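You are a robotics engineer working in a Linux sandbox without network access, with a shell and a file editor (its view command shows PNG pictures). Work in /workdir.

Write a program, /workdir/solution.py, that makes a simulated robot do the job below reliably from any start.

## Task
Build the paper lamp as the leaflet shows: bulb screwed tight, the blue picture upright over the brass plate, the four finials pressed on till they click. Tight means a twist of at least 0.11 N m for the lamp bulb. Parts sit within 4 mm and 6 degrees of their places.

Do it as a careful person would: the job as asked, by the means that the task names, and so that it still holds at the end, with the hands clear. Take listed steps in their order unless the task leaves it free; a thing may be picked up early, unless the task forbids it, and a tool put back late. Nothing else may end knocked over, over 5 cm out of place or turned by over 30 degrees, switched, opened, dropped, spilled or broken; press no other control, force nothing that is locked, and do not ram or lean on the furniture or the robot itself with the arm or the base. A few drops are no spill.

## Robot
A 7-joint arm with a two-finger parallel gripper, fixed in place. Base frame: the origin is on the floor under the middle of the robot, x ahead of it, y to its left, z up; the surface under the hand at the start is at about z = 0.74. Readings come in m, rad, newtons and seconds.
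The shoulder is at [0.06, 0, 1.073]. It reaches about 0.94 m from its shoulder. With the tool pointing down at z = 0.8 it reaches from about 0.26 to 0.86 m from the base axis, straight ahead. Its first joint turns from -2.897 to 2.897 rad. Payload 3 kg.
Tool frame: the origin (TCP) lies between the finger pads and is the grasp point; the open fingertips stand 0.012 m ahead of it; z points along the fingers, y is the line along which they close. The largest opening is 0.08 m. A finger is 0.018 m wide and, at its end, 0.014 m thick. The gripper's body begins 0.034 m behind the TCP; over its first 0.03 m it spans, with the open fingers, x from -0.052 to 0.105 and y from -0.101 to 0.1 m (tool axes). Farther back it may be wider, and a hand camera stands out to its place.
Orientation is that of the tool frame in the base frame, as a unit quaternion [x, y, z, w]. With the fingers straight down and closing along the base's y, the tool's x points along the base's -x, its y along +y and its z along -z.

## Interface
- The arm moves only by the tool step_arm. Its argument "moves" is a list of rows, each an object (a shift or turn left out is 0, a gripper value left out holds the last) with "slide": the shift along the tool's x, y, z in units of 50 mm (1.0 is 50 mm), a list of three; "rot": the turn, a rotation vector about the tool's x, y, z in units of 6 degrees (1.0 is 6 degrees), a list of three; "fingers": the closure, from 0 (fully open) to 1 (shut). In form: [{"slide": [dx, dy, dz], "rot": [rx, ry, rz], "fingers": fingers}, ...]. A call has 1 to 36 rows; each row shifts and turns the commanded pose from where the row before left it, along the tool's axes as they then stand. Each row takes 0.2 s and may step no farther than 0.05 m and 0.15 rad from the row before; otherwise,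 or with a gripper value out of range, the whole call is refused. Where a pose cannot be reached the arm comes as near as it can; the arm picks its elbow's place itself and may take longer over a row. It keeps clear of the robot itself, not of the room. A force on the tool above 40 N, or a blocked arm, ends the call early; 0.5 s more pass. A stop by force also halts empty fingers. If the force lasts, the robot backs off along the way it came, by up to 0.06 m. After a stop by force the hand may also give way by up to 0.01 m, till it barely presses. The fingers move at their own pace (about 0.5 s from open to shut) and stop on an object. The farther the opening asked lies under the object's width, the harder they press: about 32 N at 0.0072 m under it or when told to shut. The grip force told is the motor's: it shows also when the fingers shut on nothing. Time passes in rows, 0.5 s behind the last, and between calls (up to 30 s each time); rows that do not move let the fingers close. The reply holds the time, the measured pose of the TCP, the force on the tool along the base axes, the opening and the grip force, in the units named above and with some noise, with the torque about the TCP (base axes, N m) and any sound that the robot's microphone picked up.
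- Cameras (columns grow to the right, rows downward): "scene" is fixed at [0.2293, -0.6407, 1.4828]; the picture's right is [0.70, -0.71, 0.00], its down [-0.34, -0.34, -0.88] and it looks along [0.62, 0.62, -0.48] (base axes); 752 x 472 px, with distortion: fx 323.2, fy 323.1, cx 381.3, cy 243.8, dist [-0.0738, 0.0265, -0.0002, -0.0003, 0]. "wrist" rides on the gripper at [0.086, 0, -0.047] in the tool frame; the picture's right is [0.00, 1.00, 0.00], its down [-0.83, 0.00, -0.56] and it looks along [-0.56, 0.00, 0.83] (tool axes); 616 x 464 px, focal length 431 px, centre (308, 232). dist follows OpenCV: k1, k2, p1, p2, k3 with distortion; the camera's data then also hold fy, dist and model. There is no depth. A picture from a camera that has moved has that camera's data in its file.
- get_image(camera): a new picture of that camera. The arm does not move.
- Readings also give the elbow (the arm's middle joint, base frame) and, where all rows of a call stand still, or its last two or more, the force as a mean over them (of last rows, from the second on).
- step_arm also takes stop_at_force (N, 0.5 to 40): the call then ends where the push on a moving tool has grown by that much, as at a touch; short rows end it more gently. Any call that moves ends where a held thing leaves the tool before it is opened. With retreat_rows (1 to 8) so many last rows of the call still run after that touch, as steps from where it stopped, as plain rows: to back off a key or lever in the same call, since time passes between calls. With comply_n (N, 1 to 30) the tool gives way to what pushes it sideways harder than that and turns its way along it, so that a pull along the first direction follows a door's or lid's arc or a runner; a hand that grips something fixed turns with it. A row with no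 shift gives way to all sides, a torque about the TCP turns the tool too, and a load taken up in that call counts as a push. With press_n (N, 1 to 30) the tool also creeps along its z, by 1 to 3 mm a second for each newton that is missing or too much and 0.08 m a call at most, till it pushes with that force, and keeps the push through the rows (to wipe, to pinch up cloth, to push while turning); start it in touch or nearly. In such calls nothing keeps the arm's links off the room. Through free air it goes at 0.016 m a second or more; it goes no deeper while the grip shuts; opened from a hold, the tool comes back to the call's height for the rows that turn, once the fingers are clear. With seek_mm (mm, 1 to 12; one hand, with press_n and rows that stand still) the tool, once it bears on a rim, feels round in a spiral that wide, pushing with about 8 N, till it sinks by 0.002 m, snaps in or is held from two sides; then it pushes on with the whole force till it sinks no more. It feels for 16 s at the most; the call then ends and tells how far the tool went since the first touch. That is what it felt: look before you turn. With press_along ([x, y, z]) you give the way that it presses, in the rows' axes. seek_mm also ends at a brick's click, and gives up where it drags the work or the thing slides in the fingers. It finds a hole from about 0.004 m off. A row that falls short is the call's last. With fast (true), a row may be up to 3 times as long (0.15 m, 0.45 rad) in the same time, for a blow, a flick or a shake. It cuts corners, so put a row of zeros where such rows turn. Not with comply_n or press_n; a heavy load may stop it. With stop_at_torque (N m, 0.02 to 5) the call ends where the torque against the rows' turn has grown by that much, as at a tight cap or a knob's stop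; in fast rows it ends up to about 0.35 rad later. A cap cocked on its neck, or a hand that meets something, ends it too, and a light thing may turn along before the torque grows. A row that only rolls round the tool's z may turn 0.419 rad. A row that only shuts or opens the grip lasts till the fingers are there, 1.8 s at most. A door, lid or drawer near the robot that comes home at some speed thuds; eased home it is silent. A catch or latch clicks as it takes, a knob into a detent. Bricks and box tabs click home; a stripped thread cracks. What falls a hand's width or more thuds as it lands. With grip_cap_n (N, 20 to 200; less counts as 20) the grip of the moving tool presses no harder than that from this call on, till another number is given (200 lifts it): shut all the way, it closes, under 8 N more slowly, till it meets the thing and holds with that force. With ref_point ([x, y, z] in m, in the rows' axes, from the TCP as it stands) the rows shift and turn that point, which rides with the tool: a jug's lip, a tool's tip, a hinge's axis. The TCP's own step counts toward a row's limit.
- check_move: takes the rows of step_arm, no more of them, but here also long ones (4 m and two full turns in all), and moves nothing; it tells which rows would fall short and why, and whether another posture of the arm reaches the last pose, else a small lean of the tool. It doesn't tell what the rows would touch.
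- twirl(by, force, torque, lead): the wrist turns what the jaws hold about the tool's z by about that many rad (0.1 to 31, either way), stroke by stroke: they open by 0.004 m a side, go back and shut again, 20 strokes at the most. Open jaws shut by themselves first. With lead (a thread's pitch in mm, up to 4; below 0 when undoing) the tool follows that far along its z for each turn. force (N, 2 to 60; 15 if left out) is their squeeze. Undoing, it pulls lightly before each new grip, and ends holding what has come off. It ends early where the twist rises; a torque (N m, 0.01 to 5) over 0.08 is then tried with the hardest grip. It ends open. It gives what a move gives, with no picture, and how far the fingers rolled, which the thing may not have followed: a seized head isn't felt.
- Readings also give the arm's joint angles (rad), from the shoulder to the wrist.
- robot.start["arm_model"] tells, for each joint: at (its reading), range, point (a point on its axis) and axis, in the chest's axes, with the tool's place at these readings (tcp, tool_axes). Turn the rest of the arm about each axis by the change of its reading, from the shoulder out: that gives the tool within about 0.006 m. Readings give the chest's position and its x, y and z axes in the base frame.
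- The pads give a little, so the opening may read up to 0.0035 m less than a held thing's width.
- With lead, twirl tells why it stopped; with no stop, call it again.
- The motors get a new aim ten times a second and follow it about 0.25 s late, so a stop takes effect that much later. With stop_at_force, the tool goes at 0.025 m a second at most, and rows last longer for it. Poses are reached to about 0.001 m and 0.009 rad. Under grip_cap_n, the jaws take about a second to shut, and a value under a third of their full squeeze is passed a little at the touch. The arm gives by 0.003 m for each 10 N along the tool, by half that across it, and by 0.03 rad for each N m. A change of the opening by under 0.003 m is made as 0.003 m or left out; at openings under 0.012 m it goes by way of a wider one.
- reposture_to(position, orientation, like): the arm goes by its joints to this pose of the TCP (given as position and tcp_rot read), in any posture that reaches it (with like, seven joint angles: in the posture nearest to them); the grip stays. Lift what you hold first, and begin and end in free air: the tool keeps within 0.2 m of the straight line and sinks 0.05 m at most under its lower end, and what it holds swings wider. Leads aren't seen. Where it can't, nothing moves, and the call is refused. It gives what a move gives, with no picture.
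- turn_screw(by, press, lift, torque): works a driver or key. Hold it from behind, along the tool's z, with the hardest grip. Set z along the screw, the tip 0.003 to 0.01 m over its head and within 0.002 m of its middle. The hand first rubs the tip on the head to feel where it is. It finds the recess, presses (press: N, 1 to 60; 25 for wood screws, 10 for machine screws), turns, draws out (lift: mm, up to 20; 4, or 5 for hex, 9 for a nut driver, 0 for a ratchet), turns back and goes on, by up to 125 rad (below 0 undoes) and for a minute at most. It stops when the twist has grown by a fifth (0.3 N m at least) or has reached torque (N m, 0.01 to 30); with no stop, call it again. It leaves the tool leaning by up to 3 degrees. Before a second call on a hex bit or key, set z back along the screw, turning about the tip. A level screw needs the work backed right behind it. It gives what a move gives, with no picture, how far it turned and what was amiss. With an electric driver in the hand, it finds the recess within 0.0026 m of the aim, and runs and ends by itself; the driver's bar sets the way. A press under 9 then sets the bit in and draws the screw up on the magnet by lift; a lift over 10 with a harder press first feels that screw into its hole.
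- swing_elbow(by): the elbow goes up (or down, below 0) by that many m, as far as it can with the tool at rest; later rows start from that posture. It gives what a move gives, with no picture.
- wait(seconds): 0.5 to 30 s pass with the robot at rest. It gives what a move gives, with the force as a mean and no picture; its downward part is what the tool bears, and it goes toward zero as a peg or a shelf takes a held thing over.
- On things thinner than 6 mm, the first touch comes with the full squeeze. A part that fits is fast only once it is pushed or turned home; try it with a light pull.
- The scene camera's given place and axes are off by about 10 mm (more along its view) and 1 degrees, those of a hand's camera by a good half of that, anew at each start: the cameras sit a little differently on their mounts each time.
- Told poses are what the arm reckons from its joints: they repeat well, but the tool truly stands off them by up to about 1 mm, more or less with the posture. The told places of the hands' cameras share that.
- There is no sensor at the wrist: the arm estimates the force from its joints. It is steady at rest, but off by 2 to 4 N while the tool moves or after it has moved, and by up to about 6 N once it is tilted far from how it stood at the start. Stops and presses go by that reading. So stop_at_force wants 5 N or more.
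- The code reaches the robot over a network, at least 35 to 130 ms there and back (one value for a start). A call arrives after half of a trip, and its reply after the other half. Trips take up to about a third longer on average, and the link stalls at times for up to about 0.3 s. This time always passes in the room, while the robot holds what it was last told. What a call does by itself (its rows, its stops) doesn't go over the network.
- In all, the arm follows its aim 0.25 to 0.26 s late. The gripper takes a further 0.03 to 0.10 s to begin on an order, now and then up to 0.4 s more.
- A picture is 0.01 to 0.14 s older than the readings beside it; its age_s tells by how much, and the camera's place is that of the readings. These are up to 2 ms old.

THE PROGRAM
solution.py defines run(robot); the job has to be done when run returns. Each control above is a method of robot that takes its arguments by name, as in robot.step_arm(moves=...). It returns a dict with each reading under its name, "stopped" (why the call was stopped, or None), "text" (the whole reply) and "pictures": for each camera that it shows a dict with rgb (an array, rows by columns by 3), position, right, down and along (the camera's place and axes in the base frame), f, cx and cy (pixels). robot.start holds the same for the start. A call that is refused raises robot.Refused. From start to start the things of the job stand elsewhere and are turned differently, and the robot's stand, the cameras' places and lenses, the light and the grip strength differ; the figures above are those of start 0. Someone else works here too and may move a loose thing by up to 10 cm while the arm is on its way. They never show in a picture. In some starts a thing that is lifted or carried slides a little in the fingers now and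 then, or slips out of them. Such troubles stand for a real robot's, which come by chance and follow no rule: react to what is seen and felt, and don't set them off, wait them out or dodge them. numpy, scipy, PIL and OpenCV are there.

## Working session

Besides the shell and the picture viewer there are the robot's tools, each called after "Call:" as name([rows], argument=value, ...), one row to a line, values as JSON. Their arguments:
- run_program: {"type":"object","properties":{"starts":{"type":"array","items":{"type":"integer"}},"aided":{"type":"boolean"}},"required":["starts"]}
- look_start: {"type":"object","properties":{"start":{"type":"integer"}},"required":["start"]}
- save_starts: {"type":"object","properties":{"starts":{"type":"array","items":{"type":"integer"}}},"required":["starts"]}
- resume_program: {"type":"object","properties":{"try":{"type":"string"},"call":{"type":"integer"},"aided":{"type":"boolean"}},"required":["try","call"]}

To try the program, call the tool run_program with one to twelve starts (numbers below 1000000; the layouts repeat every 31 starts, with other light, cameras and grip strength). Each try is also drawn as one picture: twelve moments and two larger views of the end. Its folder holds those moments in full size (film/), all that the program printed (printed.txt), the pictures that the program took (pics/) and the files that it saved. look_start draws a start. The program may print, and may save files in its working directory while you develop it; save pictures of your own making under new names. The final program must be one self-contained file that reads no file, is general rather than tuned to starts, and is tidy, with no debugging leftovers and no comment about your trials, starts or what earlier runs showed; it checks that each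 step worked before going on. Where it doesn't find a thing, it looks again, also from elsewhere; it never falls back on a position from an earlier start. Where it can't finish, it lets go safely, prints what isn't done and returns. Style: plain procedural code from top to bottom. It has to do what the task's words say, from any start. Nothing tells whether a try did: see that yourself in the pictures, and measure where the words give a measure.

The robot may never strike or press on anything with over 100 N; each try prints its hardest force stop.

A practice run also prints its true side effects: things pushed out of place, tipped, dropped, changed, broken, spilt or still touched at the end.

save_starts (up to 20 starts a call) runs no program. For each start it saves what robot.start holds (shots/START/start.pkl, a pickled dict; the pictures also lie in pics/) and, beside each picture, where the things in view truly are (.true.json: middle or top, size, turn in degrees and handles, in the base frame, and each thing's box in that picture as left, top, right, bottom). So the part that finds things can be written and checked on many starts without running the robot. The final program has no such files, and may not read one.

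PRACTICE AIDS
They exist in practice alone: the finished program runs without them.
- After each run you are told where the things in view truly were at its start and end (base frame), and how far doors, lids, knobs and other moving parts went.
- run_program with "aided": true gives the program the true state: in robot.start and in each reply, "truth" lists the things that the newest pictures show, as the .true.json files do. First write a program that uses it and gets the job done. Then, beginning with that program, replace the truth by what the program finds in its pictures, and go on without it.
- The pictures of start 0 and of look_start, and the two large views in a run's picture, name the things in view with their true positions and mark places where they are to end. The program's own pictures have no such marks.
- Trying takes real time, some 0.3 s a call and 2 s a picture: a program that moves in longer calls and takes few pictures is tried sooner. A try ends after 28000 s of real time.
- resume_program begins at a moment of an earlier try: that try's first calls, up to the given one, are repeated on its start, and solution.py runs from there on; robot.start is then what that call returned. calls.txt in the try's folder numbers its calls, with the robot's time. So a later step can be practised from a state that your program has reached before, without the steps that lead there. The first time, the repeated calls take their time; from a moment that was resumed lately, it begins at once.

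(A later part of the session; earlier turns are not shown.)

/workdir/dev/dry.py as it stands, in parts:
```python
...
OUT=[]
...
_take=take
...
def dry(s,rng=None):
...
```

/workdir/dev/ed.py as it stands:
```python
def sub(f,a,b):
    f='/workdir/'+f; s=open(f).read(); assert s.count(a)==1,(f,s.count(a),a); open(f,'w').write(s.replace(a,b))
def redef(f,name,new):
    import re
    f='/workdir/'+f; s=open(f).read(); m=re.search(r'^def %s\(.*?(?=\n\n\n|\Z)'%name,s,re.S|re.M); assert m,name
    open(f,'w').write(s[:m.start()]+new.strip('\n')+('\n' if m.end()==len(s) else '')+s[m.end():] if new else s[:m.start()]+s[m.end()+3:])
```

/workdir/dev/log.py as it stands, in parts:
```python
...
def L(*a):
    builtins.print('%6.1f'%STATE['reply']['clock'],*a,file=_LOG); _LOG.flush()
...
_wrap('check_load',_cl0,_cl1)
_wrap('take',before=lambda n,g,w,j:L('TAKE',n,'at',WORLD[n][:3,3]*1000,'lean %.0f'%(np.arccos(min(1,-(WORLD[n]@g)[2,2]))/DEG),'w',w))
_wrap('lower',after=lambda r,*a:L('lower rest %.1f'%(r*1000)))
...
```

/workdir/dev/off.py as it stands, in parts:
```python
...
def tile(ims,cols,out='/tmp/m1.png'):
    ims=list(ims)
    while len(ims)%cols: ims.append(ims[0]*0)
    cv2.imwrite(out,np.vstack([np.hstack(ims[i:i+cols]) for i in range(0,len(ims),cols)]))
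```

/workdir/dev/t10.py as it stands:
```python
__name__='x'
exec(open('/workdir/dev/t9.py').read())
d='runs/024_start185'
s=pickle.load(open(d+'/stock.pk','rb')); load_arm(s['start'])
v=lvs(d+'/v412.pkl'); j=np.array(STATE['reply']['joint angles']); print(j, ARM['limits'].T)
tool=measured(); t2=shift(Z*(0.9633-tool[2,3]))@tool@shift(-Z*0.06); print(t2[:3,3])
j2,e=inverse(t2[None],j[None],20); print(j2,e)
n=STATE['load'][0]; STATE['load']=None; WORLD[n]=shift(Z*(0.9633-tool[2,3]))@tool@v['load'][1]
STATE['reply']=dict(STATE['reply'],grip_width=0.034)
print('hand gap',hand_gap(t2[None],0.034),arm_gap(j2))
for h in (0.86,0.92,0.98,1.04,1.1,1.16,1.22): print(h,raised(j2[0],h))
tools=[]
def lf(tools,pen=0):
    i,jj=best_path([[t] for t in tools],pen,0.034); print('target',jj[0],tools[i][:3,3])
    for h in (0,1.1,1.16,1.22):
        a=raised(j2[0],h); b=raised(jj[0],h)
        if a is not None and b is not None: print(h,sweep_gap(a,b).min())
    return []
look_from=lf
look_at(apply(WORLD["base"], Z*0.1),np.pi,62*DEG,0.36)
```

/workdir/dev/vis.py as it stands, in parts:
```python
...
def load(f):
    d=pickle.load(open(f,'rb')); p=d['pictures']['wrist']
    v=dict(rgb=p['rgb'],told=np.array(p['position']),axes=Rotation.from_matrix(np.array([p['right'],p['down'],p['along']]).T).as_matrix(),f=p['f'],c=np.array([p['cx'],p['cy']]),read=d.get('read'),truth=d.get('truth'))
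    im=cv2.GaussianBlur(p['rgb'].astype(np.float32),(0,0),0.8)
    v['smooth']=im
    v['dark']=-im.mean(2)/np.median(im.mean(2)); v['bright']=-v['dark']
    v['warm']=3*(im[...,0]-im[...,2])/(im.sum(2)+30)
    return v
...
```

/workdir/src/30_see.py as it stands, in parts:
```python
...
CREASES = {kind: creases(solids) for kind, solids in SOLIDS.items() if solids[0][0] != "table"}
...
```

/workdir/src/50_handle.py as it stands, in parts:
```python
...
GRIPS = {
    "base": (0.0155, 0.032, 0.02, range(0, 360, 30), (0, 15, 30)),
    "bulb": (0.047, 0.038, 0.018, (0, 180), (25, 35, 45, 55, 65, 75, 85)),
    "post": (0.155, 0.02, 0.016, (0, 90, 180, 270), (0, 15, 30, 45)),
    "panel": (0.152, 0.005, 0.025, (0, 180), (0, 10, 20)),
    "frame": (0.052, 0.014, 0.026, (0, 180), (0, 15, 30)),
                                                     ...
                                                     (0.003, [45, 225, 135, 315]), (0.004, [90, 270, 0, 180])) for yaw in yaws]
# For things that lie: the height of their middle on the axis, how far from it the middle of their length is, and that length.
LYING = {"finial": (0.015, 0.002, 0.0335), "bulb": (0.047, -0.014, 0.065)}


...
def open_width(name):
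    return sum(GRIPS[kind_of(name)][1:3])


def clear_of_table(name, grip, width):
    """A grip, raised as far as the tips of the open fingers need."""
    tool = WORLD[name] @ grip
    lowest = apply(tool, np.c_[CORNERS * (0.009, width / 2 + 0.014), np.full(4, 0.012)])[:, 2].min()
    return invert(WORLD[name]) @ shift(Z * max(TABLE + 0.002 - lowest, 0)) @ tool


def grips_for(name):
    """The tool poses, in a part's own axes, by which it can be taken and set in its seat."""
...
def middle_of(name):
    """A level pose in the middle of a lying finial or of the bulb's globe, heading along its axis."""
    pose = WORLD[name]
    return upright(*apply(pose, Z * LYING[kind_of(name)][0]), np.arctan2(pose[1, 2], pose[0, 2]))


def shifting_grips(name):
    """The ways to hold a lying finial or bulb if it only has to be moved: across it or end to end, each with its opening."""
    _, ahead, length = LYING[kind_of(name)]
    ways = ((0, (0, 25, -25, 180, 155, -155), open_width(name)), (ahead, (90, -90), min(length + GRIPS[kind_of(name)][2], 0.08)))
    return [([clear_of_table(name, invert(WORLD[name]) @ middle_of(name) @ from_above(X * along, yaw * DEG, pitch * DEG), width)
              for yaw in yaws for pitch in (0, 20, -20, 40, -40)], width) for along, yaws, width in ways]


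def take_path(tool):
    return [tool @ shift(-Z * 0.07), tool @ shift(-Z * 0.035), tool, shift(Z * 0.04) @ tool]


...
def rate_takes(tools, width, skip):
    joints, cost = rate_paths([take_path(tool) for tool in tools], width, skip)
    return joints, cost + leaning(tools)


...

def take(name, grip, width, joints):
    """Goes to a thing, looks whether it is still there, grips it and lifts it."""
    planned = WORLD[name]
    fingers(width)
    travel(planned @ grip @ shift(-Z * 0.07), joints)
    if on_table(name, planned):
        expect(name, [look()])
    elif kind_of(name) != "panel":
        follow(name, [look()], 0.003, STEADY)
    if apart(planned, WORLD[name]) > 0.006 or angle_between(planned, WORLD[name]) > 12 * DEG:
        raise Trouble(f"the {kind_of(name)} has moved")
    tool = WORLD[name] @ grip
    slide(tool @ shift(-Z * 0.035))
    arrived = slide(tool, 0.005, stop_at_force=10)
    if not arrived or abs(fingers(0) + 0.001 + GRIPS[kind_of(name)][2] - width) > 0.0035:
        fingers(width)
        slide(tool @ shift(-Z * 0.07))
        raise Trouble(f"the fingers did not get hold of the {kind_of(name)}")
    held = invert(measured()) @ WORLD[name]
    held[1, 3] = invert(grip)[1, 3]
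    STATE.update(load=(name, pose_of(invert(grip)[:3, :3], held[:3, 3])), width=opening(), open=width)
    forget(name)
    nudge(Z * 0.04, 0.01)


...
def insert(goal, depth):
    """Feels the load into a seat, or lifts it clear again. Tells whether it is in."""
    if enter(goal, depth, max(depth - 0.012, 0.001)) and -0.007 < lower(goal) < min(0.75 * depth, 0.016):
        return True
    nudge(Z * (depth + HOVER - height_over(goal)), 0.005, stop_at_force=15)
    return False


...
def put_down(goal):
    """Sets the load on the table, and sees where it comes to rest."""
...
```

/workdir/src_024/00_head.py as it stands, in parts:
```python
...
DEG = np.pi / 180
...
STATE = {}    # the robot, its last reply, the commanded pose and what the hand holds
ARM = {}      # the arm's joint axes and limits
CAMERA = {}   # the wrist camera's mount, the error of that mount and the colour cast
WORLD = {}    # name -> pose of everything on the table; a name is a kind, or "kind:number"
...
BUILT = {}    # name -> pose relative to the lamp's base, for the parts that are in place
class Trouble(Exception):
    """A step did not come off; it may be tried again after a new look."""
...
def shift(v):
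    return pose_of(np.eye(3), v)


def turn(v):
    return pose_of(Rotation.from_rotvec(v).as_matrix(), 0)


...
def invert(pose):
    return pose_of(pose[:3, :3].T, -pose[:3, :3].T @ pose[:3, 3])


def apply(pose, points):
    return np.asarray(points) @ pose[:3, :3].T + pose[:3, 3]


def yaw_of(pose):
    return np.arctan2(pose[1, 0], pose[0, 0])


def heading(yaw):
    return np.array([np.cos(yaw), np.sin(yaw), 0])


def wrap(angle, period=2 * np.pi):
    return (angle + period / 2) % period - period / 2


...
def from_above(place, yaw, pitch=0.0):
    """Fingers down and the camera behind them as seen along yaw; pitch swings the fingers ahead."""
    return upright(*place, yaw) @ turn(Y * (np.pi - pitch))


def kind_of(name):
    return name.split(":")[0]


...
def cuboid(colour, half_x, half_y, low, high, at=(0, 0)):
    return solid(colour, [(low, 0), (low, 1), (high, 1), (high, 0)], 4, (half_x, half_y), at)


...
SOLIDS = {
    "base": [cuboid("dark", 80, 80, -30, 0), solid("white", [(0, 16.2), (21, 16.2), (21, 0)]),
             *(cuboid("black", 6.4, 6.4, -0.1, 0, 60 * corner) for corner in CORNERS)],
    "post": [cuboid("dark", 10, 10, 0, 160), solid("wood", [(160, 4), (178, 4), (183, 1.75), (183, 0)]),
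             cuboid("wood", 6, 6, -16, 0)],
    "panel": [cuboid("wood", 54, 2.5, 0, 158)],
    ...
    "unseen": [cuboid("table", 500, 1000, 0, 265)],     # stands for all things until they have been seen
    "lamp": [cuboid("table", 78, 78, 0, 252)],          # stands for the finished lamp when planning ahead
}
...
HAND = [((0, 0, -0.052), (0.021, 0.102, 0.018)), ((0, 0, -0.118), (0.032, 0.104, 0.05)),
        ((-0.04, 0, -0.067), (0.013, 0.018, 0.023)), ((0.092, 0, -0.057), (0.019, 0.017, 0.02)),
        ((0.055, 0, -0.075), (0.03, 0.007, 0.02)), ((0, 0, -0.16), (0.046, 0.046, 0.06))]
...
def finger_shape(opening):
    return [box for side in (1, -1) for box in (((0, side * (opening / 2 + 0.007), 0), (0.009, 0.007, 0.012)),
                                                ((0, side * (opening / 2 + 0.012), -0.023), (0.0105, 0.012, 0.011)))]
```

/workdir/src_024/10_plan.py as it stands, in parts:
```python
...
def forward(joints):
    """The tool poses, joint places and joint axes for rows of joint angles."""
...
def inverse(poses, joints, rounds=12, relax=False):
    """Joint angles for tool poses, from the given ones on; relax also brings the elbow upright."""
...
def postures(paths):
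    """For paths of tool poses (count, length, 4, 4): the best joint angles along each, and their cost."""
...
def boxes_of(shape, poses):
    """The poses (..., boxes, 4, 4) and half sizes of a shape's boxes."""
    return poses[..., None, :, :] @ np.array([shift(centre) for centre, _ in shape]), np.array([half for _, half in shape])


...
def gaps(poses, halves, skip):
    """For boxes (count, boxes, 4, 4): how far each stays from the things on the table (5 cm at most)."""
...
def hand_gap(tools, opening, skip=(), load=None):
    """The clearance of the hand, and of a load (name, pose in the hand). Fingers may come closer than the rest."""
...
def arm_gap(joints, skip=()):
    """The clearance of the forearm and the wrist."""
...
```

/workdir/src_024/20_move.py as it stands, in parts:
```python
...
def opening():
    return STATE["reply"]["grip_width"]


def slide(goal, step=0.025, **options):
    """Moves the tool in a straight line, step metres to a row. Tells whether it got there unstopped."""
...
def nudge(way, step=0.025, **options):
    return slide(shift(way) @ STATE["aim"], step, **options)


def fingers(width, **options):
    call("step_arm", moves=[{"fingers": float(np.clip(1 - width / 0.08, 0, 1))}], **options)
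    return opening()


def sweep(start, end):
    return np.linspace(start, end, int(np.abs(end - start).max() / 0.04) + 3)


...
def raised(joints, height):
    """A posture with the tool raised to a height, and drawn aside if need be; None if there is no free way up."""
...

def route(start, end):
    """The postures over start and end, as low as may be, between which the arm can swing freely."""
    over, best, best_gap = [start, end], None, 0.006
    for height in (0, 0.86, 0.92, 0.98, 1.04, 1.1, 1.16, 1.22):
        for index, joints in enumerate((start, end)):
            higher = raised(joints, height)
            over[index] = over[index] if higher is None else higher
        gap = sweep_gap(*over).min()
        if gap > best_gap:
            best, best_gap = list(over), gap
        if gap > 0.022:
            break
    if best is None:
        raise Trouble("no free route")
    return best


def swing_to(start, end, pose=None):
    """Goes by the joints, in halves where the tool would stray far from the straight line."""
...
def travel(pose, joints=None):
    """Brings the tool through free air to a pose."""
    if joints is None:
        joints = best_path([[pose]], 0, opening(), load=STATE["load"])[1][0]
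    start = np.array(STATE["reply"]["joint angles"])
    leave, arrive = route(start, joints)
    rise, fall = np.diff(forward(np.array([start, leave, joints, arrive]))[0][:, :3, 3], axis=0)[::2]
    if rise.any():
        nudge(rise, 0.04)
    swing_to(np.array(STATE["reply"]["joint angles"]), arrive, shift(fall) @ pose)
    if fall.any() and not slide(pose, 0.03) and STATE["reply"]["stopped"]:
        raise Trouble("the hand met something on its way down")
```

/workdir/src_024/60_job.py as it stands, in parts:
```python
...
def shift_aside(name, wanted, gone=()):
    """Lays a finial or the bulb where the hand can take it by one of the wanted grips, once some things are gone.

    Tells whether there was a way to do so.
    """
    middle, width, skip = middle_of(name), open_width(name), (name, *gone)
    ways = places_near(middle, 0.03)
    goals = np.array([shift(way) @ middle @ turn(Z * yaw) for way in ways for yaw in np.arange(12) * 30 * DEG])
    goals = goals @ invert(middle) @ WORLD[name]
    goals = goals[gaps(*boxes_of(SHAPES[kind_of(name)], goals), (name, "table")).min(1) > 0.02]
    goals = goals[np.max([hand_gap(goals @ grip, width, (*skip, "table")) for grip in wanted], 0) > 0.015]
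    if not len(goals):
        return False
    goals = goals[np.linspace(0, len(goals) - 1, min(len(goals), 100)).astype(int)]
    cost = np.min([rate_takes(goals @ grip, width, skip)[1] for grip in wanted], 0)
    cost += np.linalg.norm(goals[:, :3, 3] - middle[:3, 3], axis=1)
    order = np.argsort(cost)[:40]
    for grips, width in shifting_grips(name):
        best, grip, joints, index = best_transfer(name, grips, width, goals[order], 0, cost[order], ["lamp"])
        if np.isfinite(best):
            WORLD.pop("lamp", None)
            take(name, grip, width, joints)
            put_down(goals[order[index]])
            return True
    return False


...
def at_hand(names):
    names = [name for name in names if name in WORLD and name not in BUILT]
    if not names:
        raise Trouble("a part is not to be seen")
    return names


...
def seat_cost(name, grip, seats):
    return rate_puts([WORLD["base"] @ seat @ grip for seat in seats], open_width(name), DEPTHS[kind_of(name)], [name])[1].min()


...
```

```bash
cd /workdir; cat dev/dry.py dev/dryall.sh; cat dev/t8.py | head -40
```

```text
# kinematic dry run of the planner on the 31 layouts
exec(open('/workdir/dev/off.py').read())
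import json,os,builtins
np.set_printoptions(precision=3)
class Rb:
    class Refused(Exception): pass
    def __init__(s,st): s.q=np.array(st['joint angles']); s.w=0.08; s.obj=0; s.P=forward(s.q[None])[0][0]; s.bad=0
    def r(s,text=''): return {'position':s.P[:3,3],'tcp_rot':Rotation.from_matrix(s.P[:3,:3]).as_quat(),'grip_width':s.w,'joint angles':s.q,'stopped':None,'text':text,'clock':0}
    def wait(s,**k): return s.r()
    def twirl(s,**k): return s.r('rose to the torque')
    def reposture_to(s,position,orientation,like): s.q=np.array(like); s.P=pose_of(Rotation.from_quat(orientation).as_matrix(),position); return s.r()
    def step_arm(s,moves,**k):
        for m in moves:
            s.P=s.P@shift(np.array(m.get('slide',(0,0,0)))*0.05)@turn(np.array(m.get('rot',(0,0,0)))*6*DEG)
            if 'fingers' in m: s.w=max(0.08*(1-m['fingers']),s.obj if m['fingers']==1 else 0)
        q,e=inverse(s.P[None],s.q[None],15); s.q=q[0]
        if e[0]>0.002: OUT.append('IK!')
        return s.r('snap')
OUT=[]
def print(*a):
    OUT.append(' '.join(map(str,a)).replace('Trouble: the hand has no way to bring the','NOWAY'))
    if sum('.' in o for o in OUT)>1: raise Trouble('x')
look=lambda:{}; follow=lambda *a:True; check_load=lambda v:None; look_again=lambda a:None
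def lower(goal): slide(tool_for(goal)); return 0
def enter(goal,depth,floor): slide(tool_for(goal)); return True
inspect=lambda n:[]
_take=take
def take(n,g,w,j):
    STATE['robot'].obj=w-GRIPS[kind_of(n)][2]-0.001; OUT.append('%s%s/%.0f'%(n[0]+n[1]+n[-1],'E' if w>open_width(n)+0.001 else '',np.arccos(min(1,-(WORLD[n]@g)[2,2]))/DEG)); _take(n,g,w,j)
_pd=put_down
def put_down(g): OUT.append('->%.0f'%(apart(g,HOMES[STATE["load"][0]])*1000)); _pd(g)
_pk=park
def park(g): OUT.append('park'); _pk(g)
LEAF=json.load(open('/workdir/dev/leaf.json')) if os.path.exists('/workdir/dev/leaf.json') else {}
def layout(s):
    T={}
    for c in('scene','wrist'):
        for t in json.load(open(f'/workdir/shots/{s}/pics/000_{c}.true.json'))['things']: T[tuple(t['centre'])]=t
    T=list(T.values()); W={}; k=0
    for t in T:
        c=t['centre']; n=t['name']; a=t['yaw']*DEG
        if n=='paper lamp base': W['base']=upright(c[0],c[1],0.773,a)
        if n=='lamp top frame': W['frame']=upright(c[0],c[1],0.74,a)
        if n=='lamp post' and abs(a)<0.1: x,y=c[0],c[1]-0.365
        if n=='brass finial': W['finial:%d'%k]=upright(*c,a)@turn(Y*QUARTER)@shift(-Z*0.016); k+=1
        if n=='lamp bulb': W['bulb']=upright(c[0],c[1],0.7555,LEAF.get('b%d'%s,(s*97)%360)*DEG)@turn(Y*75*DEG)@shift(-Z*0.033)
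    W.update(with_parts('post rack',upright(x,y+0.29,0.764,0))); W.update(with_parts('panel rack',upright(x-0.06,y-0.27,0.768,-QUARTER))); W['block']=upright(x-0.22,y-0.15,0.764,0)
    far=max(p[0,3]+(0.1 if n=='base' else 0.03) for n,p in W.items() if abs(p[1,3]-y)<0.25)
    l=LEAF.get(str(s),(max(x+0.12,far+0.01),y,-90)); W['leaflet']=upright(l[0],l[1],0.74,l[2]*DEG)@turn(-X*27*DEG)
    return W
def dry(s,rng=None):
    st=pickle.load(open(f'/workdir/shots/{s}/start.pkl','rb')); load_arm(st); WORLD.clear(); BUILT.clear(); STATE.clear(); OUT.clear()
    rb=Rb(st); STATE.update(robot=rb,reply=rb.r(),load=None,aim=rb.P,snapped=False,picture='panel:0'); CAMERA.update(mount=MOUNT,error=np.eye(4))
    WORLD["table"]=shift(Z*TABLE)
    f=f'/workdir/dev/stock/{s}.pk'
    if os.path.exists(f): d=pickle.load(open(f,'rb')); WORLD.update(d['WORLD']); STATE['picture']=d['picture']
    else: WORLD.update(layout(s))
    if rng is not None: rng(s)
    STATE["ground"] = ground_covered()
    global take_stock; take_stock=lambda *a:None; t=time.time()
    try: build(); ok='ok'
    except Trouble: ok='FAILED'
    builtins.print(s,ok,'%.0fs'%(time.time()-t),' '.join(o for o in OUT if not(o[:2] in('po','pa','fr') and '/' in o and int(o.split('/')[1])<16))[:420],flush=True)
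if __name__=='__main__':
    for s in map(int,sys.argv[1:]): dry(s)
export OMP_NUM_THREADS=1 OPENBLAS_NUM_THREADS=1; cd /workdir
(python3 dev/dry.py $(seq 0 2 30) > /tmp/d0.txt 2>&1 &  python3 dev/dry.py $(seq 1 2 30) > /tmp/d1.txt 2>&1; wait); cat /tmp/d0.txt /tmp/d1.txt | sort -n
__name__='x'
exec(open('/workdir/dev/dry.py').read())
P=builtins.print; np.set_printoptions(precision=2)
_route=route
def route(a,b):
    try: return _route(a,b)
    except Trouble:
        P('ROUTE',STATE['load'] and STATE['load'][0],a,b,forward(np.array([a,b]))[0][:,:3,3].ravel(),'ends %.3f %.3f'%(sweep_gap(a,a)[0],sweep_gap(b,b)[0]))
        for h in (0.98,1.1,1.22):
            ra,rb=raised(a,h),raised(b,h); P('  ',h,ra,rb,sweep_gap(ra,rb).min().round(3) if ra is not None and rb is not None else '')
        raise SystemExit
_lr=lay_ready
def lay_ready(names,seats):
  try: _lr(names,seats)
  except Trouble:
    name=at_hand(names)[0]; grips=grips_for(name); goals=[WORLD['base']@s for s in seats[:18]]; P(name,WORLD[name][:3,3],round(yaw_of(middle_of(name))/DEG),'goal',goals[0][:3,3],'base',WORLD['base'][:3,3],round(yaw_of(WORLD['base'])/DEG),'leaf',WORLD['leaflet'][:3,3],'prack',WORLD['panel rack'][:2,3])
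    for G,w in shifting_grips(name)+[(grips,open_width(name))]:
        T=np.array([take_path(WORLD[name]@g) for g in G])
        gap=gaps(*boxes_of(finger_shape(w)+HAND,T.reshape(-1,4,4)),[name]).reshape(len(G),4,-1).min(1); q,c=postures(T); ag=arm_gap(q.reshape(-1,7),[name]).reshape(len(G),-1).min(1)
        P('  ',' '.join('%.0f/%.0f'%(a[:4].min()*1000,a[4:].min()*1000)+('.' if np.isinf(b) else 'a' if k<0.003 else '#') for a,b,k in zip(gap,c,ag)))
    raise SystemExit
for s in map(int,sys.argv[1:]):
    P('==',s)
    try: dry(s)
    except SystemExit: pass
```

```bash
cd /workdir; python3 - <<'E'
import sys; sys.path.insert(0,'/workdir/dev')
from ed import *
redef('src/20_move.py','sweep_gap','''
def sweep_gap(chain):
    """The clearance of the arm as it swings from posture to posture."""
    joints = np.vstack([sweep(*leg) for leg in zip(chain, chain[1:])])
    return min(hand_gap(forward(joints)[0], opening(), load=STATE["load"]).min(), arm_gap(joints).min())


def levelled(start, end):
    """A chain of postures from start to end that keeps the tool from sinking under both."""
    chain = np.linspace(start, end, 2 + int(np.abs(end - start).max() / 0.5))
    tools = forward(chain)[0]
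    tools[:, 2, 3] = np.maximum(tools[:, 2, 3], tools[[0, -1], 2, 3].min())
    return np.clip(inverse(tools, chain)[0], *ARM["limits"].T)
''')
redef('src/20_move.py','route','''
def route(start, end):
    """A chain of postures from over start to over end, as low as may be, along which the arm can swing freely."""
    over, best, best_gap = [start, end], None, 0.006
    for height in (0, 0.86, 0.92, 0.98, 1.04, 1.1, 1.16, 1.22, 1.3):
        for index, joints in enumerate((start, end)):
            higher = raised(joints, height)
            over[index] = over[index] if higher is None else higher
        for chain in (list(over), levelled(*over)):
            gap = sweep_gap(chain)
            if gap > 0.022:
                return chain
            if gap > best_gap:
                best, best_gap = chain, gap
    if best is None:
        raise Trouble("no free route")
    return best
''')
redef('src/20_move.py','travel','''
def travel(pose, joints):
    """Brings the tool through free air to a pose, with these joint angles."""
    start = np.array(STATE["reply"]["joint angles"])
    chain = route(start, joints)
    rise, fall = np.diff(forward(np.array([start, chain[0], joints, chain[-1]]))[0][:, :3, 3], axis=0)[::2]
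    if rise.any():
        nudge(rise, 0.04)
    for posture in chain[1:-1]:
        swing_to(np.array(STATE["reply"]["joint angles"]), posture)
    swing_to(np.array(STATE["reply"]["joint angles"]), chain[-1], shift(fall) @ pose)
    if fall.any() and not slide(pose, 0.03) and STATE["reply"]["stopped"]:
        raise Trouble("the hand met something on its way down")
''')
sub('src/20_move.py','''    if rise.any():''','''    if np.linalg.norm(rise) > 0.001:''')
sub('src/20_move.py','''    if fall.any() and not''','''    if np.linalg.norm(fall) > 0.001 and not''')
sub('dev/t10.py','sweep_gap(a,b).min()','sweep_gap([a,b]),sweep_gap(levelled(a,b))')
E
grep -n "travel(" src/*.py; python3 dev/t10.py | tail -4; bash dev/dryall.sh
```

```text
src/20_move.py:121:def travel(pose, joints):
src/40_stock.py:16:    travel(tools[index], joints[0])
src/50_handle.py:103:    travel(planned @ grip @ shift(-Z * 0.07), joints)
src/50_handle.py:151:    travel(tool_for(shift(Z * (depth + HOVER)) @ goal), joints)
src/60_job.py:155:    travel(take_path(above(yaws[index]))[0], joints[0])
0 -0.04640446158616038 0.009411138985808195
1.1 -0.11426100008794948 0.05
1.16 -0.11101783514395253 0.05
1.22 -0.032946311013620805 0.05
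0 ok 24s fi0/0 ->135 fi1/0 ->258 bub/0 fi0/0 fi2/15 fi3/15 fi1/0
1 ok 34s bae/0 ->10 bub/0 po0/30 fi0/0 park fi0/0 fi3/15 fi1/15 fi2/20 ->38 fi2/0
2 ok 36s fi1E/0 ->300 bub/0 fi1/0 fi3/15 fi2E/20 ->118 fi2/30 fi0/40 ->180 fi0/15
3 ok 28s fi0/0 ->36 fi1/0 ->75 bae/0 ->58 bub/0 po1/30 po0/30 fi1/0 park fi1/0 fi0/15 fi2/0 fi3/0
4 ok 33s fi0/20 ->276 bub/0 po1/30 po0/30 fi3/0 park fi3/0 fi2/0 fi0/0 fi1/20 ->218 fi1/0
5 ok 39s fi0E/0 ->163 bub/0 ->48 bub/0 fi0/0 park fi0/0 fi2/45 fi1/15 fi3/20 ->29 fi3/15
6 FAILED 4s fi0/0 ->58 Trouble: the hand cannot get at the bulb. Trouble: the hand cannot get at the bulb.
7 ok 36s fi0E/0 ->216 fi1/0 ->190 bae/0 ->30 bub/10 fi3/15 fi0/15 fi1/0 fi2/20 ->60 fi2/0
8 FAILED 25s bub/0 ->158 bub/0 fi3/45 fi1/0 fi0/15 Trouble: the hand cannot get at the finial. Trouble: the hand cannot get at the finial.
9 ok 43s fi1/0 ->301 bub/0 ->211 bub/0 fi1/15 fi2/0 fi0/40 ->162 fi0/0 fi3/20 ->26 fi3/0
10 ok 24s bub/0 fi1/0 fi0/0 fi2/15 fi3E/0 ->67 fi3/0
11 ok 25s bae/0 ->32 bub/0 fi3/15 fi0/0 fi1/0 fi2/0
12 FAILED 27s fi2/0 ->162 bub/0 ->305 bub/0 fi2/15 fi3/0 fi1/45 Trouble: the hand cannot get at the finial. Trouble: the hand cannot get at the finial.
13 ok 29s fi0/20 ->232 bub/20 fi1/0 park fi1/0 fi3/0 fi0/0 fi2E/0 ->95 fi2/0
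14 ok 26s fi0/0 ->148 fi1E/20 ->67 bub/0 po3/30 fi1/0 park fi1/0 fi0/0 fi2/15 fi3/20 ->85 fi3/0
15 FAILED 38s bub/30 fi1/15 park fi1/0 fi2/15 fi0/20 ->180 fi0/0 Trouble: the hand cannot get at the finial. Trouble: the hand cannot get at the finial.
16 FAILED 36s fi0/0 ->85 fi1/0 ->239 fi2/0 ->219 bub/0 fi2/15 park fi2/0 fi0/15 fi1/0 Trouble: the hand cannot get at the finial. Trouble: the hand cannot get at the finial.
17 FAILED 12s fi0/0 ->95 fi2/0 ->244 bae/0 ->67 Trouble: the hand cannot get at the bulb. Trouble: the hand cannot get at the bulb.
18 ok 29s fi1/20 ->257 fi2/20 ->210 bub/0 fi2/0 park fi2/0 fi1/0 fi3/0 fi0/40 ->37 fi0/0
19 ok 32s bae/0 ->36 bub/0 fi1/0 park fi1/0 fi2/15 fi3/0 fi0/20 ->130 fi0/0
20 ok 25s fi1/0 ->90 bae/0 ->32 bub/0 fi2/0 park fi2/0 fi3/0 fi1/0 fi0/30
21 FAILED 10s fi0/0 ->68 fi1/20 ->229 bae/0 ->102 Trouble: the hand cannot get at the bulb. Trouble: the hand cannot get at the bulb.
22 ok 27s bae/0 ->40 bub/0 po0/30 fi2/45 fi1/0 fi3/30 fi0/20 ->62 fi0/0
23 ok 22s bae/0 ->10 bub/0 po3/30 fi1/15 fi2/30 fi0/0 fi3E/0 ->60 fi3/0
24 ok 23s fi0/0 ->184 bub/0 fi3/45 fi1/0 fi2/15 fi0/0
25 ok 33s bub/10 fi1/0 fi2/45 fi0/20 ->189 fi0/0 fi3/0 ->44 fi3/0
26 ok 29s fi1E/0 ->94 bae/0 ->40 bub/10 fi1/0 park fi1/0 fi0/15 fi2/0 fi3/15
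27 ok 43s fi0/0 ->209 fi1/0 ->146 bae/0 ->122 bub/0 ->22 bub/0 po0/30 fi1/0 park fi1/0 fi2/0 fi0/0 fi3/15
28 ok 24s bub/20 fi1/30 fi2/15 fi3/30 fi0/15
29 FAILED 47s bae/0 ->10 bub/30 fi3/45 fi0/0 park fi0/0 Trouble: the hand cannot get at the finial. Trouble: the hand cannot get at the finial.
30 ok 24s fi0/0 ->233 bub/0 po2/30 fi0/0 fi3/0 fi2/45 fi1/15
```

```bash
cd /workdir; cat > dev/t12.py <<'E'
# top-down map at the moment the dry run gets stuck
__name__='x'
exec(open('/workdir/dev/dry.py').read())
P=builtins.print; ims=[]
def plot(s,name):
    im=np.full((560,620,3),255,np.uint8); px=lambda p:tuple(int(a) for a in ((0.65-p[1])*520,(1.15-p[0])*620))
    for r in (0.5,0.73,0.86): cv2.polylines(im,[np.array([px(r*heading(a)) for a in np.linspace(-1,1.2,60)])],0,(200,200,200))
    cv2.polylines(im,[np.array([px(p[0]) for p in STATE['ground']])],1,(150,255,150))
    for n,p in WORLD.items():
        if kind_of(n) not in CREASES: continue
        for c,g in SOLIDS[kind_of(n)]:
            cv2.polylines(im,[cv2.convexHull(np.array([px(q) for q in apply(p,g.reshape(-1,3))]))],1,(0,0,255) if n in name else (0,150,200) if 'fin' in n else (80,80,80))
    cv2.putText(im,str(s),(5,20),0,0.7,(0,0,0),2); ims.append(im)
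_lr=lay_ready
def lay_ready(names,seats):
  try: _lr(names,seats)
  except Trouble:
    plot(CUR,at_hand(names)); pickle.dump((dict(WORLD),dict(BUILT),{k:v for k,v in STATE.items() if k not in('robot',)},dict(ARM),names,seats),open('/tmp/stuck%d.pk'%CUR,'wb'))
    for name in at_hand(names): P(CUR,name,WORLD[name][:3,3],'r %.3f'%np.linalg.norm(WORLD[name][:2,3]),round(yaw_of(middle_of(name))/DEG),'base',WORLD['base'][:3,3],round(yaw_of(WORLD['base'])/DEG),'leaf',WORLD['leaflet'][:3,3])
    raise SystemExit
for CUR in map(int,sys.argv[2:]):
    try: dry(CUR)
    except SystemExit: pass
tile(ims,2,sys.argv[1])
E
export OMP_NUM_THREADS=1 OPENBLAS_NUM_THREADS=1; (python3 dev/t12.py /tmp/a.png 6 17 21 29 & python3 dev/t12.py /tmp/b.png 8 12 15 16; wait); python3 -c "
import cv2,numpy as np
cv2.imwrite('/tmp/m1.png',cv2.resize(np.hstack([cv2.imread('/tmp/a.png'),cv2.imread('/tmp/b.png')]),None,fx=0.8,fy=0.8,interpolation=cv2.INTER_AREA))"
```

```text
6 bulb [ 0.679 -0.293  0.747] r 0.740 -45 base [ 0.721 -0.032  0.773] -81 leaf [0.886 0.033 0.74 ]
17 bulb [ 0.917 -0.14   0.747] r 0.928 -147 base [0.71  0.166 0.773] 102 leaf [0.912 0.133 0.743]
21 bulb [ 0.956 -0.167  0.747] r 0.970 -155 base [ 0.731 -0.007  0.773] -102 leaf [0.948 0.099 0.742]
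29 finial:1 [ 0.677 -0.082  0.749] r 0.682 40 base [0.72  0.096 0.773] 100 leaf [0.858 0.214 0.74 ]
29 finial:2 [0.761 0.227 0.749] r 0.794 144 base [0.72  0.096 0.773] 100 leaf [0.858 0.214 0.74 ]
8 finial:2 [0.716 0.356 0.749] r 0.799 -171 base [0.542 0.212 0.773] 77 leaf [0.808 0.299 0.742]
12 finial:0 [ 0.592 -0.085  0.749] r 0.598 -10 base [0.569 0.065 0.773] 24 leaf [0.762 0.099 0.743]
15 finial:3 [ 0.59  -0.024  0.749] r 0.590 -157 base [0.649 0.153 0.773] 4 leaf [0.839 0.073 0.742]
16 finial:3 [0.7   0.156 0.749] r 0.717 150 base [0.558 0.125 0.773] -2 leaf [0.814 0.109 0.742]
```

View /tmp/m1.png

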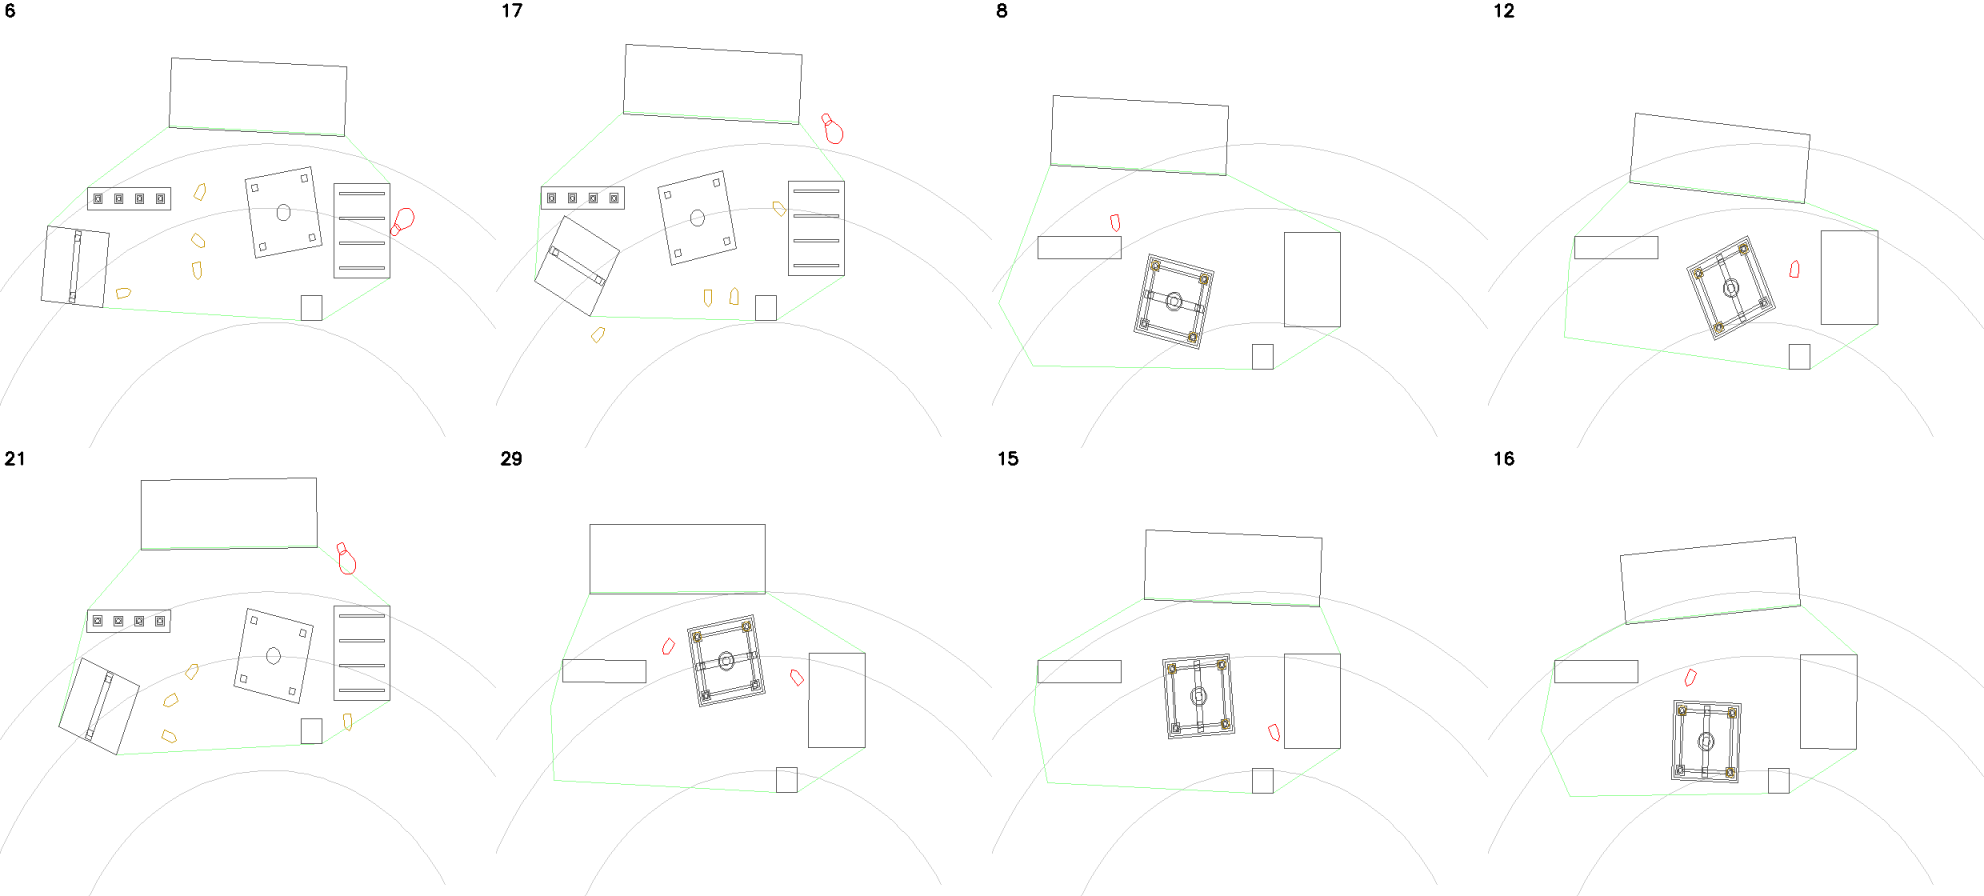

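```bash
cd /workdir; cat > dev/t13.py <<'E'
__name__='x'
exec(open('/workdir/dev/dry.py').read())
P=builtins.print; np.set_printoptions(precision=2)
def stuck(s):
    W,B,S,A,names,seats=pickle.load(open('/tmp/stuck%d.pk'%s,'rb')); WORLD.clear(); WORLD.update(W); BUILT.clear(); BUILT.update(B); STATE.update(S); ARM.update(A); CAMERA.update(mount=MOUNT,error=np.eye(4)); return at_hand(names),seats
def diag(name,G,w,skip=()):
    T=np.array([take_path(WORLD[name]@g) for g in G])
    gap=gaps(*boxes_of(finger_shape(w)+HAND,T.reshape(-1,4,4)),[name,*skip]).reshape(len(G),4,-1).min(1); q,c=postures(T); ag=arm_gap(q.reshape(-1,7),[name,*skip]).reshape(len(G),-1).min(1)
    return ' '.join('f' if a[:4].min()<0.0006 else 'h' if a[4:].min()<0.003 else '.' if np.isinf(b) else 'a' if k<0.003 else '#' for a,b,k in zip(gap,c,ag))
if len(sys.argv)>1:
  for s in map(int,sys.argv[1:]):
    names,seats=stuck(s)
    for name in names:
        wanted = [grip for grip in grips_for(name) if (WORLD[name] @ grip)[2, 2] < -0.6 and np.isfinite(seat_cost(name, grip, seats))]
        P(s,name,'wanted',len(wanted),'|',' | '.join(diag(name,G,w) for G,w in shifting_grips(name)))
E
python3 dev/t13.py 6 17 21 8 12 15 16 29
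```

```text
6 bulb wanted 10 | h f f f f f f f f f h h h f h h f f f f h . h h f f f f f f | f f f f f f f f f f
17 bulb wanted 11 | . h h h h h h h h h . . . h h . h . h h h h . h h . h . h h | h h . h . h . h h h
21 bulb wanted 10 | . . h h h h h h h h . . h h h h h . h h h h . h h . h . h h | h h . h . h . h h h
8 finial:2 wanted 6 | a h h h h a f f f f a h h h h a h . h h a h . h h a f f f f | f f f f f f f f f f
12 finial:0 wanted 10 | h h a h h h h h h h h h h h h h a h h h h h h h h h h h h h | a h h h h h h a h h
15 finial:3 wanted 10 | f f f f f f f f f f f f f f f f f f f f f f f f f f f f f f | f f f f f f f f f f
16 finial:3 wanted 7 | h a h h f a a h h f h h f h f h h h f h h f h f h h h h f h | f f f h f f f f f a
29 finial:1 wanted 10 | f f f f f a f h f h f f f f f f f f f f f f f f f h h f h f | f f f f f f f f f f
29 finial:2 wanted 10 | h h h f h h h h h h h h h f h h h h h f h h h h f h h h h h | h . f h f h f h f .
```

```bash
cd /workdir; cat > dev/t14.py <<'E'
exec(open('/workdir/dev/t13.py').read().replace('len(sys.argv)>1','0'))
for s in map(int,sys.argv[1:]):
    names,seats=stuck(s); name='bulb'; c=apply(WORLD[name],Z*0.047); ax=WORLD[name][:3,2]; P(s,'globe',c.round(3),'rack',WORLD['panel rack'][:3,3].round(3))
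    T=[];K=[]
    for az in range(0,360,20):
      for lean in (0,10,20,30,40,50):
        if lean==0 and az: continue
        for spin in range(0,360,15):
            t=shift(c)@turn(np.cross(heading(az*DEG),Z)*lean*DEG)@from_above(0*Z,spin*DEG)
            if abs(t[:3,1]@ax)>0.72: continue
            for back in (0,0.007):
                tt=t@shift(-Z*back); T.append(tt); K.append((az,lean,spin,back))
    T=np.array(T); w=0.05
    g=gaps(*boxes_of(finger_shape(w)+HAND,T),[name]); hg=g[:,4:].min(1); fg=g[:,:4].min(1)
    ok=np.flatnonzero((hg>-0.01)&(fg>-0.001)); R=[]
    P(len(T),len(ok))
    for sw in (0,0.6,-0.6,1.2,-1.2):
        j=np.tile([np.arctan2(c[1],c[0]),0.8,sw,1.0,-sw,1.2,0.],(len(ok),1))
        off=forward(j)[0][:,:3,:3].transpose(0,2,1)@T[ok,:3,:3]; j[:,6]=np.arctan2(off[:,1,0]-off[:,0,1],off[:,0,0]+off[:,1,1])
        j,e=inverse(T[ok],j,40); mid=ARM['limits'][6].mean(); j[:,6]=mid+wrap(j[:,6]-mid)
        ag=arm_gap(j,[name]); room=np.minimum(j-ARM['limits'][:,0],ARM['limits'][:,1]-j).min(1)
        for i,k in enumerate(ok):
            if e[i]<0.001 and room[i]>0.03: R.append((min(ag[i],hg[k]),ag[i],hg[k],fg[k],K[k],j[i]))
    R.sort(key=lambda r:-r[0])
    for r in R[:8]: P('  arm %.0f hand %.0f fing %.0f'%(r[1]*1000,r[2]*1000,r[3]*1000),r[4],r[5])
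E
python3 dev/t14.py 6 17 21
```

```text
6 globe [ 0.71 -0.33  0.76] rack [ 0.69 -0.22  0.77]
2744 196
  arm 28 hand 19 fing 9 (100, 20, 90, 0.007) [-0.59  1.16  0.12  0.99  0.17  1.22 -2.18]
  arm 29 hand 19 fing 9 (100, 20, 90, 0.007) [-0.86  1.26  0.6   0.99 -0.34  1.24 -1.99]
  arm 29 hand 19 fing 9 (100, 20, 90, 0.007) [-0.31  1.21 -0.4   0.97  0.67  1.32 -2.35]
  arm 34 hand 19 fing 9 (100, 20, 90, 0.007) [-1.02  1.44  1.03  0.96 -0.8   1.36 -1.85]
  arm 35 hand 19 fing 9 (100, 20, 90, 0.007) [-0.13  1.34 -0.82  0.94  1.08  1.46 -2.45]
  arm 25 hand 19 fing 9 (80, 20, 90, 0.007) [-0.64  1.07  0.15  1.19  0.22  1.03 -2.26]
  arm 23 hand 19 fing 9 (80, 20, 90, 0.007) [-0.95  1.19  0.64  1.19 -0.32  1.04 -2.01]
  arm 28 hand 19 fing 9 (80, 20, 90, 0.007) [-0.3   1.11 -0.37  1.16  0.74  1.15 -2.46]
17 globe [ 0.88 -0.17  0.76] rack [ 0.69 -0.12  0.77]
2680 690
  arm -14 hand 24 fing 3 (40, 20, 180, 0.007) [-0.47  1.5   0.66  0.6  -0.42  0.95 -3.38]
  arm -14 hand 25 fing 2 (40, 20, 165, 0.007) [-0.47  1.5   0.66  0.6  -0.42  0.95 -3.12]
  arm -14 hand -0 fing 6 (40, 20, 15, 0.007) [-0.47  1.5   0.66  0.6  -0.43  0.95 -0.5 ]
  arm -14 hand -8 fing 9 (40, 20, 30, 0.007) [-0.47  1.5   0.66  0.6  -0.43  0.95 -0.76]
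  arm -14 hand 14 fing 6 (40, 20, 195, 0.007) [-0.55  1.62  1.08  0.54 -0.89  1.04 -3.56]
  arm -14 hand 24 fing 3 (40, 20, 180, 0.007) [-0.55  1.62  1.08  0.54 -0.89  1.04 -3.3 ]
  arm -14 hand 25 fing 2 (40, 20, 165, 0.007) [-0.55  1.62  1.08  0.54 -0.89  1.04 -3.04]
  arm -14 hand -0 fing 6 (40, 20, 15, 0.007) [-0.55  1.62  1.08  0.55 -0.89  1.04 -0.42]
21 globe [ 0.91 -0.19  0.76] rack [ 0.74 -0.22  0.77]
2672 584
```

```bash
cd /workdir; python3 - <<'E'
import sys; sys.path.insert(0,'/workdir/dev')
from ed import *
sub('src/50_handle.py','''# For things that lie: the height of their middle on the axis, how far from it the middle of their length is, and that length.
LYING = {"finial": (0.015, 0.002, 0.0335), "bulb": (0.047, -0.014, 0.065)}
''','''# Things that lie: the height of their middle on the axis, and the ways to hold them if they only have to be moved,
# the surest first: the place along the axis, the opening, and the skews and rolls (degrees) that the hand may take.
LYING = {
    "finial": (0.015, [(0, 0.034, (0, 15, -15), [0]), (0.001, 0.05, (90, 75, 105), [0]), (-0.002, 0.026, [0], [0]),
                       (-0.001, 0.044, (30, 45, 60, -30, -45, -60), [0])]),
    "bulb": (0.047, [(0, 0.056, (0, 15, -15), [0]), (0, 0.05, (0, 15, -15, 30, -30), (0, 12, -12, 24, -24)),
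                     (-0.014, 0.08, [90], [0]), (0, 0.052, (42, -42), (0, 12, -12))]),
}
''')
redef('src/50_handle.py','shifting_grips','''
def shifting_grips(name):
    """Sets of grips by which a lying thing can be moved, each with its opening."""
    middle = invert(WORLD[name]) @ middle_of(name)
    return [([clear_of_table(name, middle @ from_above(X * along, (skew + side) * DEG, pitch * DEG) @ turn(X * roll * DEG), width)
              for skew in skews for side in (0, 180) for pitch in range(-45, 46, 15) for roll in rolls], width)
            for along, width, skews, rolls in LYING[kind_of(name)][1]]
''')
sub('src/60_job.py','''    for grips, width in shifting_grips(name):
        best, grip,''','''    for grips, width in shifting_grips(name):
        grips = np.array(grips)[np.argsort(rate_takes(WORLD[name] @ grips, width, (name, "lamp"))[1])[:8]]
        best, grip,''')
sub('src/60_job.py','''            take(name, grip, width, joints)
            put_down(goals''','''            take(name, grip, width, joints, slack=width)
            put_down(goals''')
sub('src/50_handle.py','''def take(name, grip, width, joints):
    """Goes to a thing, looks whether it is still there, grips it and lifts it."""''','''def take(name, grip, width, joints, slack=0):
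    """Goes to a thing, looks whether it is still there, grips it and lifts it; it may be wider than usual by slack."""''')
sub('src/50_handle.py','''abs(fingers(0) + 0.001 + GRIPS[kind_of(name)][2] - width) > 0.0035:''','''not -0.0045 < fingers(0) - GRIPS[kind_of(name)][1] < 0.0025 + slack:''')
sub('src/00_head.py','cuboid("table", 78, 78, 0, 252)','cuboid("table", 92, 92, 0, 265)')
sub('dev/dry.py','''def take(n,g,w,j):
    STATE['robot'].obj=w-GRIPS[kind_of(n)][2]-0.001; OUT.append('%s%s/%.0f'%(n[0]+n[1]+n[-1],'E' if w>open_width(n)+0.001 else '',np.arccos(min(1,-(WORLD[n]@g)[2,2]))/DEG)); _take(n,g,w,j)''','''def take(n,g,w,j,slack=0):
    STATE['robot'].obj=GRIPS[kind_of(n)][1]-0.001; OUT.append('%s%s/%.0f'%(n[0]+n[1]+n[-1],'w%.0f'%(w*1000) if abs(w-open_width(n))>0.001 else '',np.arccos(min(1,-(WORLD[n]@g)[2,2]))/DEG)); _take(n,g,w,j,slack)''')
sub('dev/log.py',"before=lambda n,g,w,j:L('TAKE',n,'at',WORLD[n][:3,3]*1000,'lean %.0f'%(np.arccos(min(1,-(WORLD[n]@g)[2,2]))/DEG),'w',w))","before=lambda n,g,w,j,**k:L('TAKE',n,'at',WORLD[n][:3,3]*1000,'lean %.0f'%(np.arccos(min(1,-(WORLD[n]@g)[2,2]))/DEG),'skew %.0f'%(np.arcsin(min(1,abs(g[2,1])))/DEG),'w %.0f'%(w*1000)))")
E
export OMP_NUM_THREADS=1 OPENBLAS_NUM_THREADS=1; (python3 dev/dry.py 6 29 8 17 & python3 dev/dry.py 12 15 16; wait)
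```

```text
6 ok 32s fi0/0 ->176 bub/15 ->289 bub/0 fi2/0 park fi2/0 fi1/0 fi0/0 fi3/0
12 ok 40s fi0w50/0 ->300 fi1/15 ->235 bub/15 ->70 bub/0 fi0/30 fi3/0 fi1/15 fi2w50/15 ->192 fi2/0
29 FAILED 38s fi2w50/15 ->218 bae/0 ->10 bub/30 fi3/45 fi2/15 fi0/0 Trouble: the hand cannot get at the finial. Trouble: the hand cannot get at the finial.
15 ok 38s bub/30 fi1/15 park fi1/0 fi2/15 fi0w44/15 ->174 fi0/0 fi3w50/0 ->39 fi3/0
8 FAILED 31s bubw50/0 ->180 bub/0 fi3/45 fi1/0 fi0/15 Trouble: the hand cannot get at the finial. Trouble: the hand cannot get at the finial.
17 FAILED 17s fi0/0 ->95 fi2/15 ->244 bae/0 ->67 Trouble: the hand cannot get at the bulb. Trouble: the hand cannot get at the bulb.
16 ok 44s fi1/15 ->244 fi3/0 ->182 bub/0 fi1/0 fi3/15 fi0w50/30 ->30 fi0/30 fi2/15 ->134 fi2/15
```

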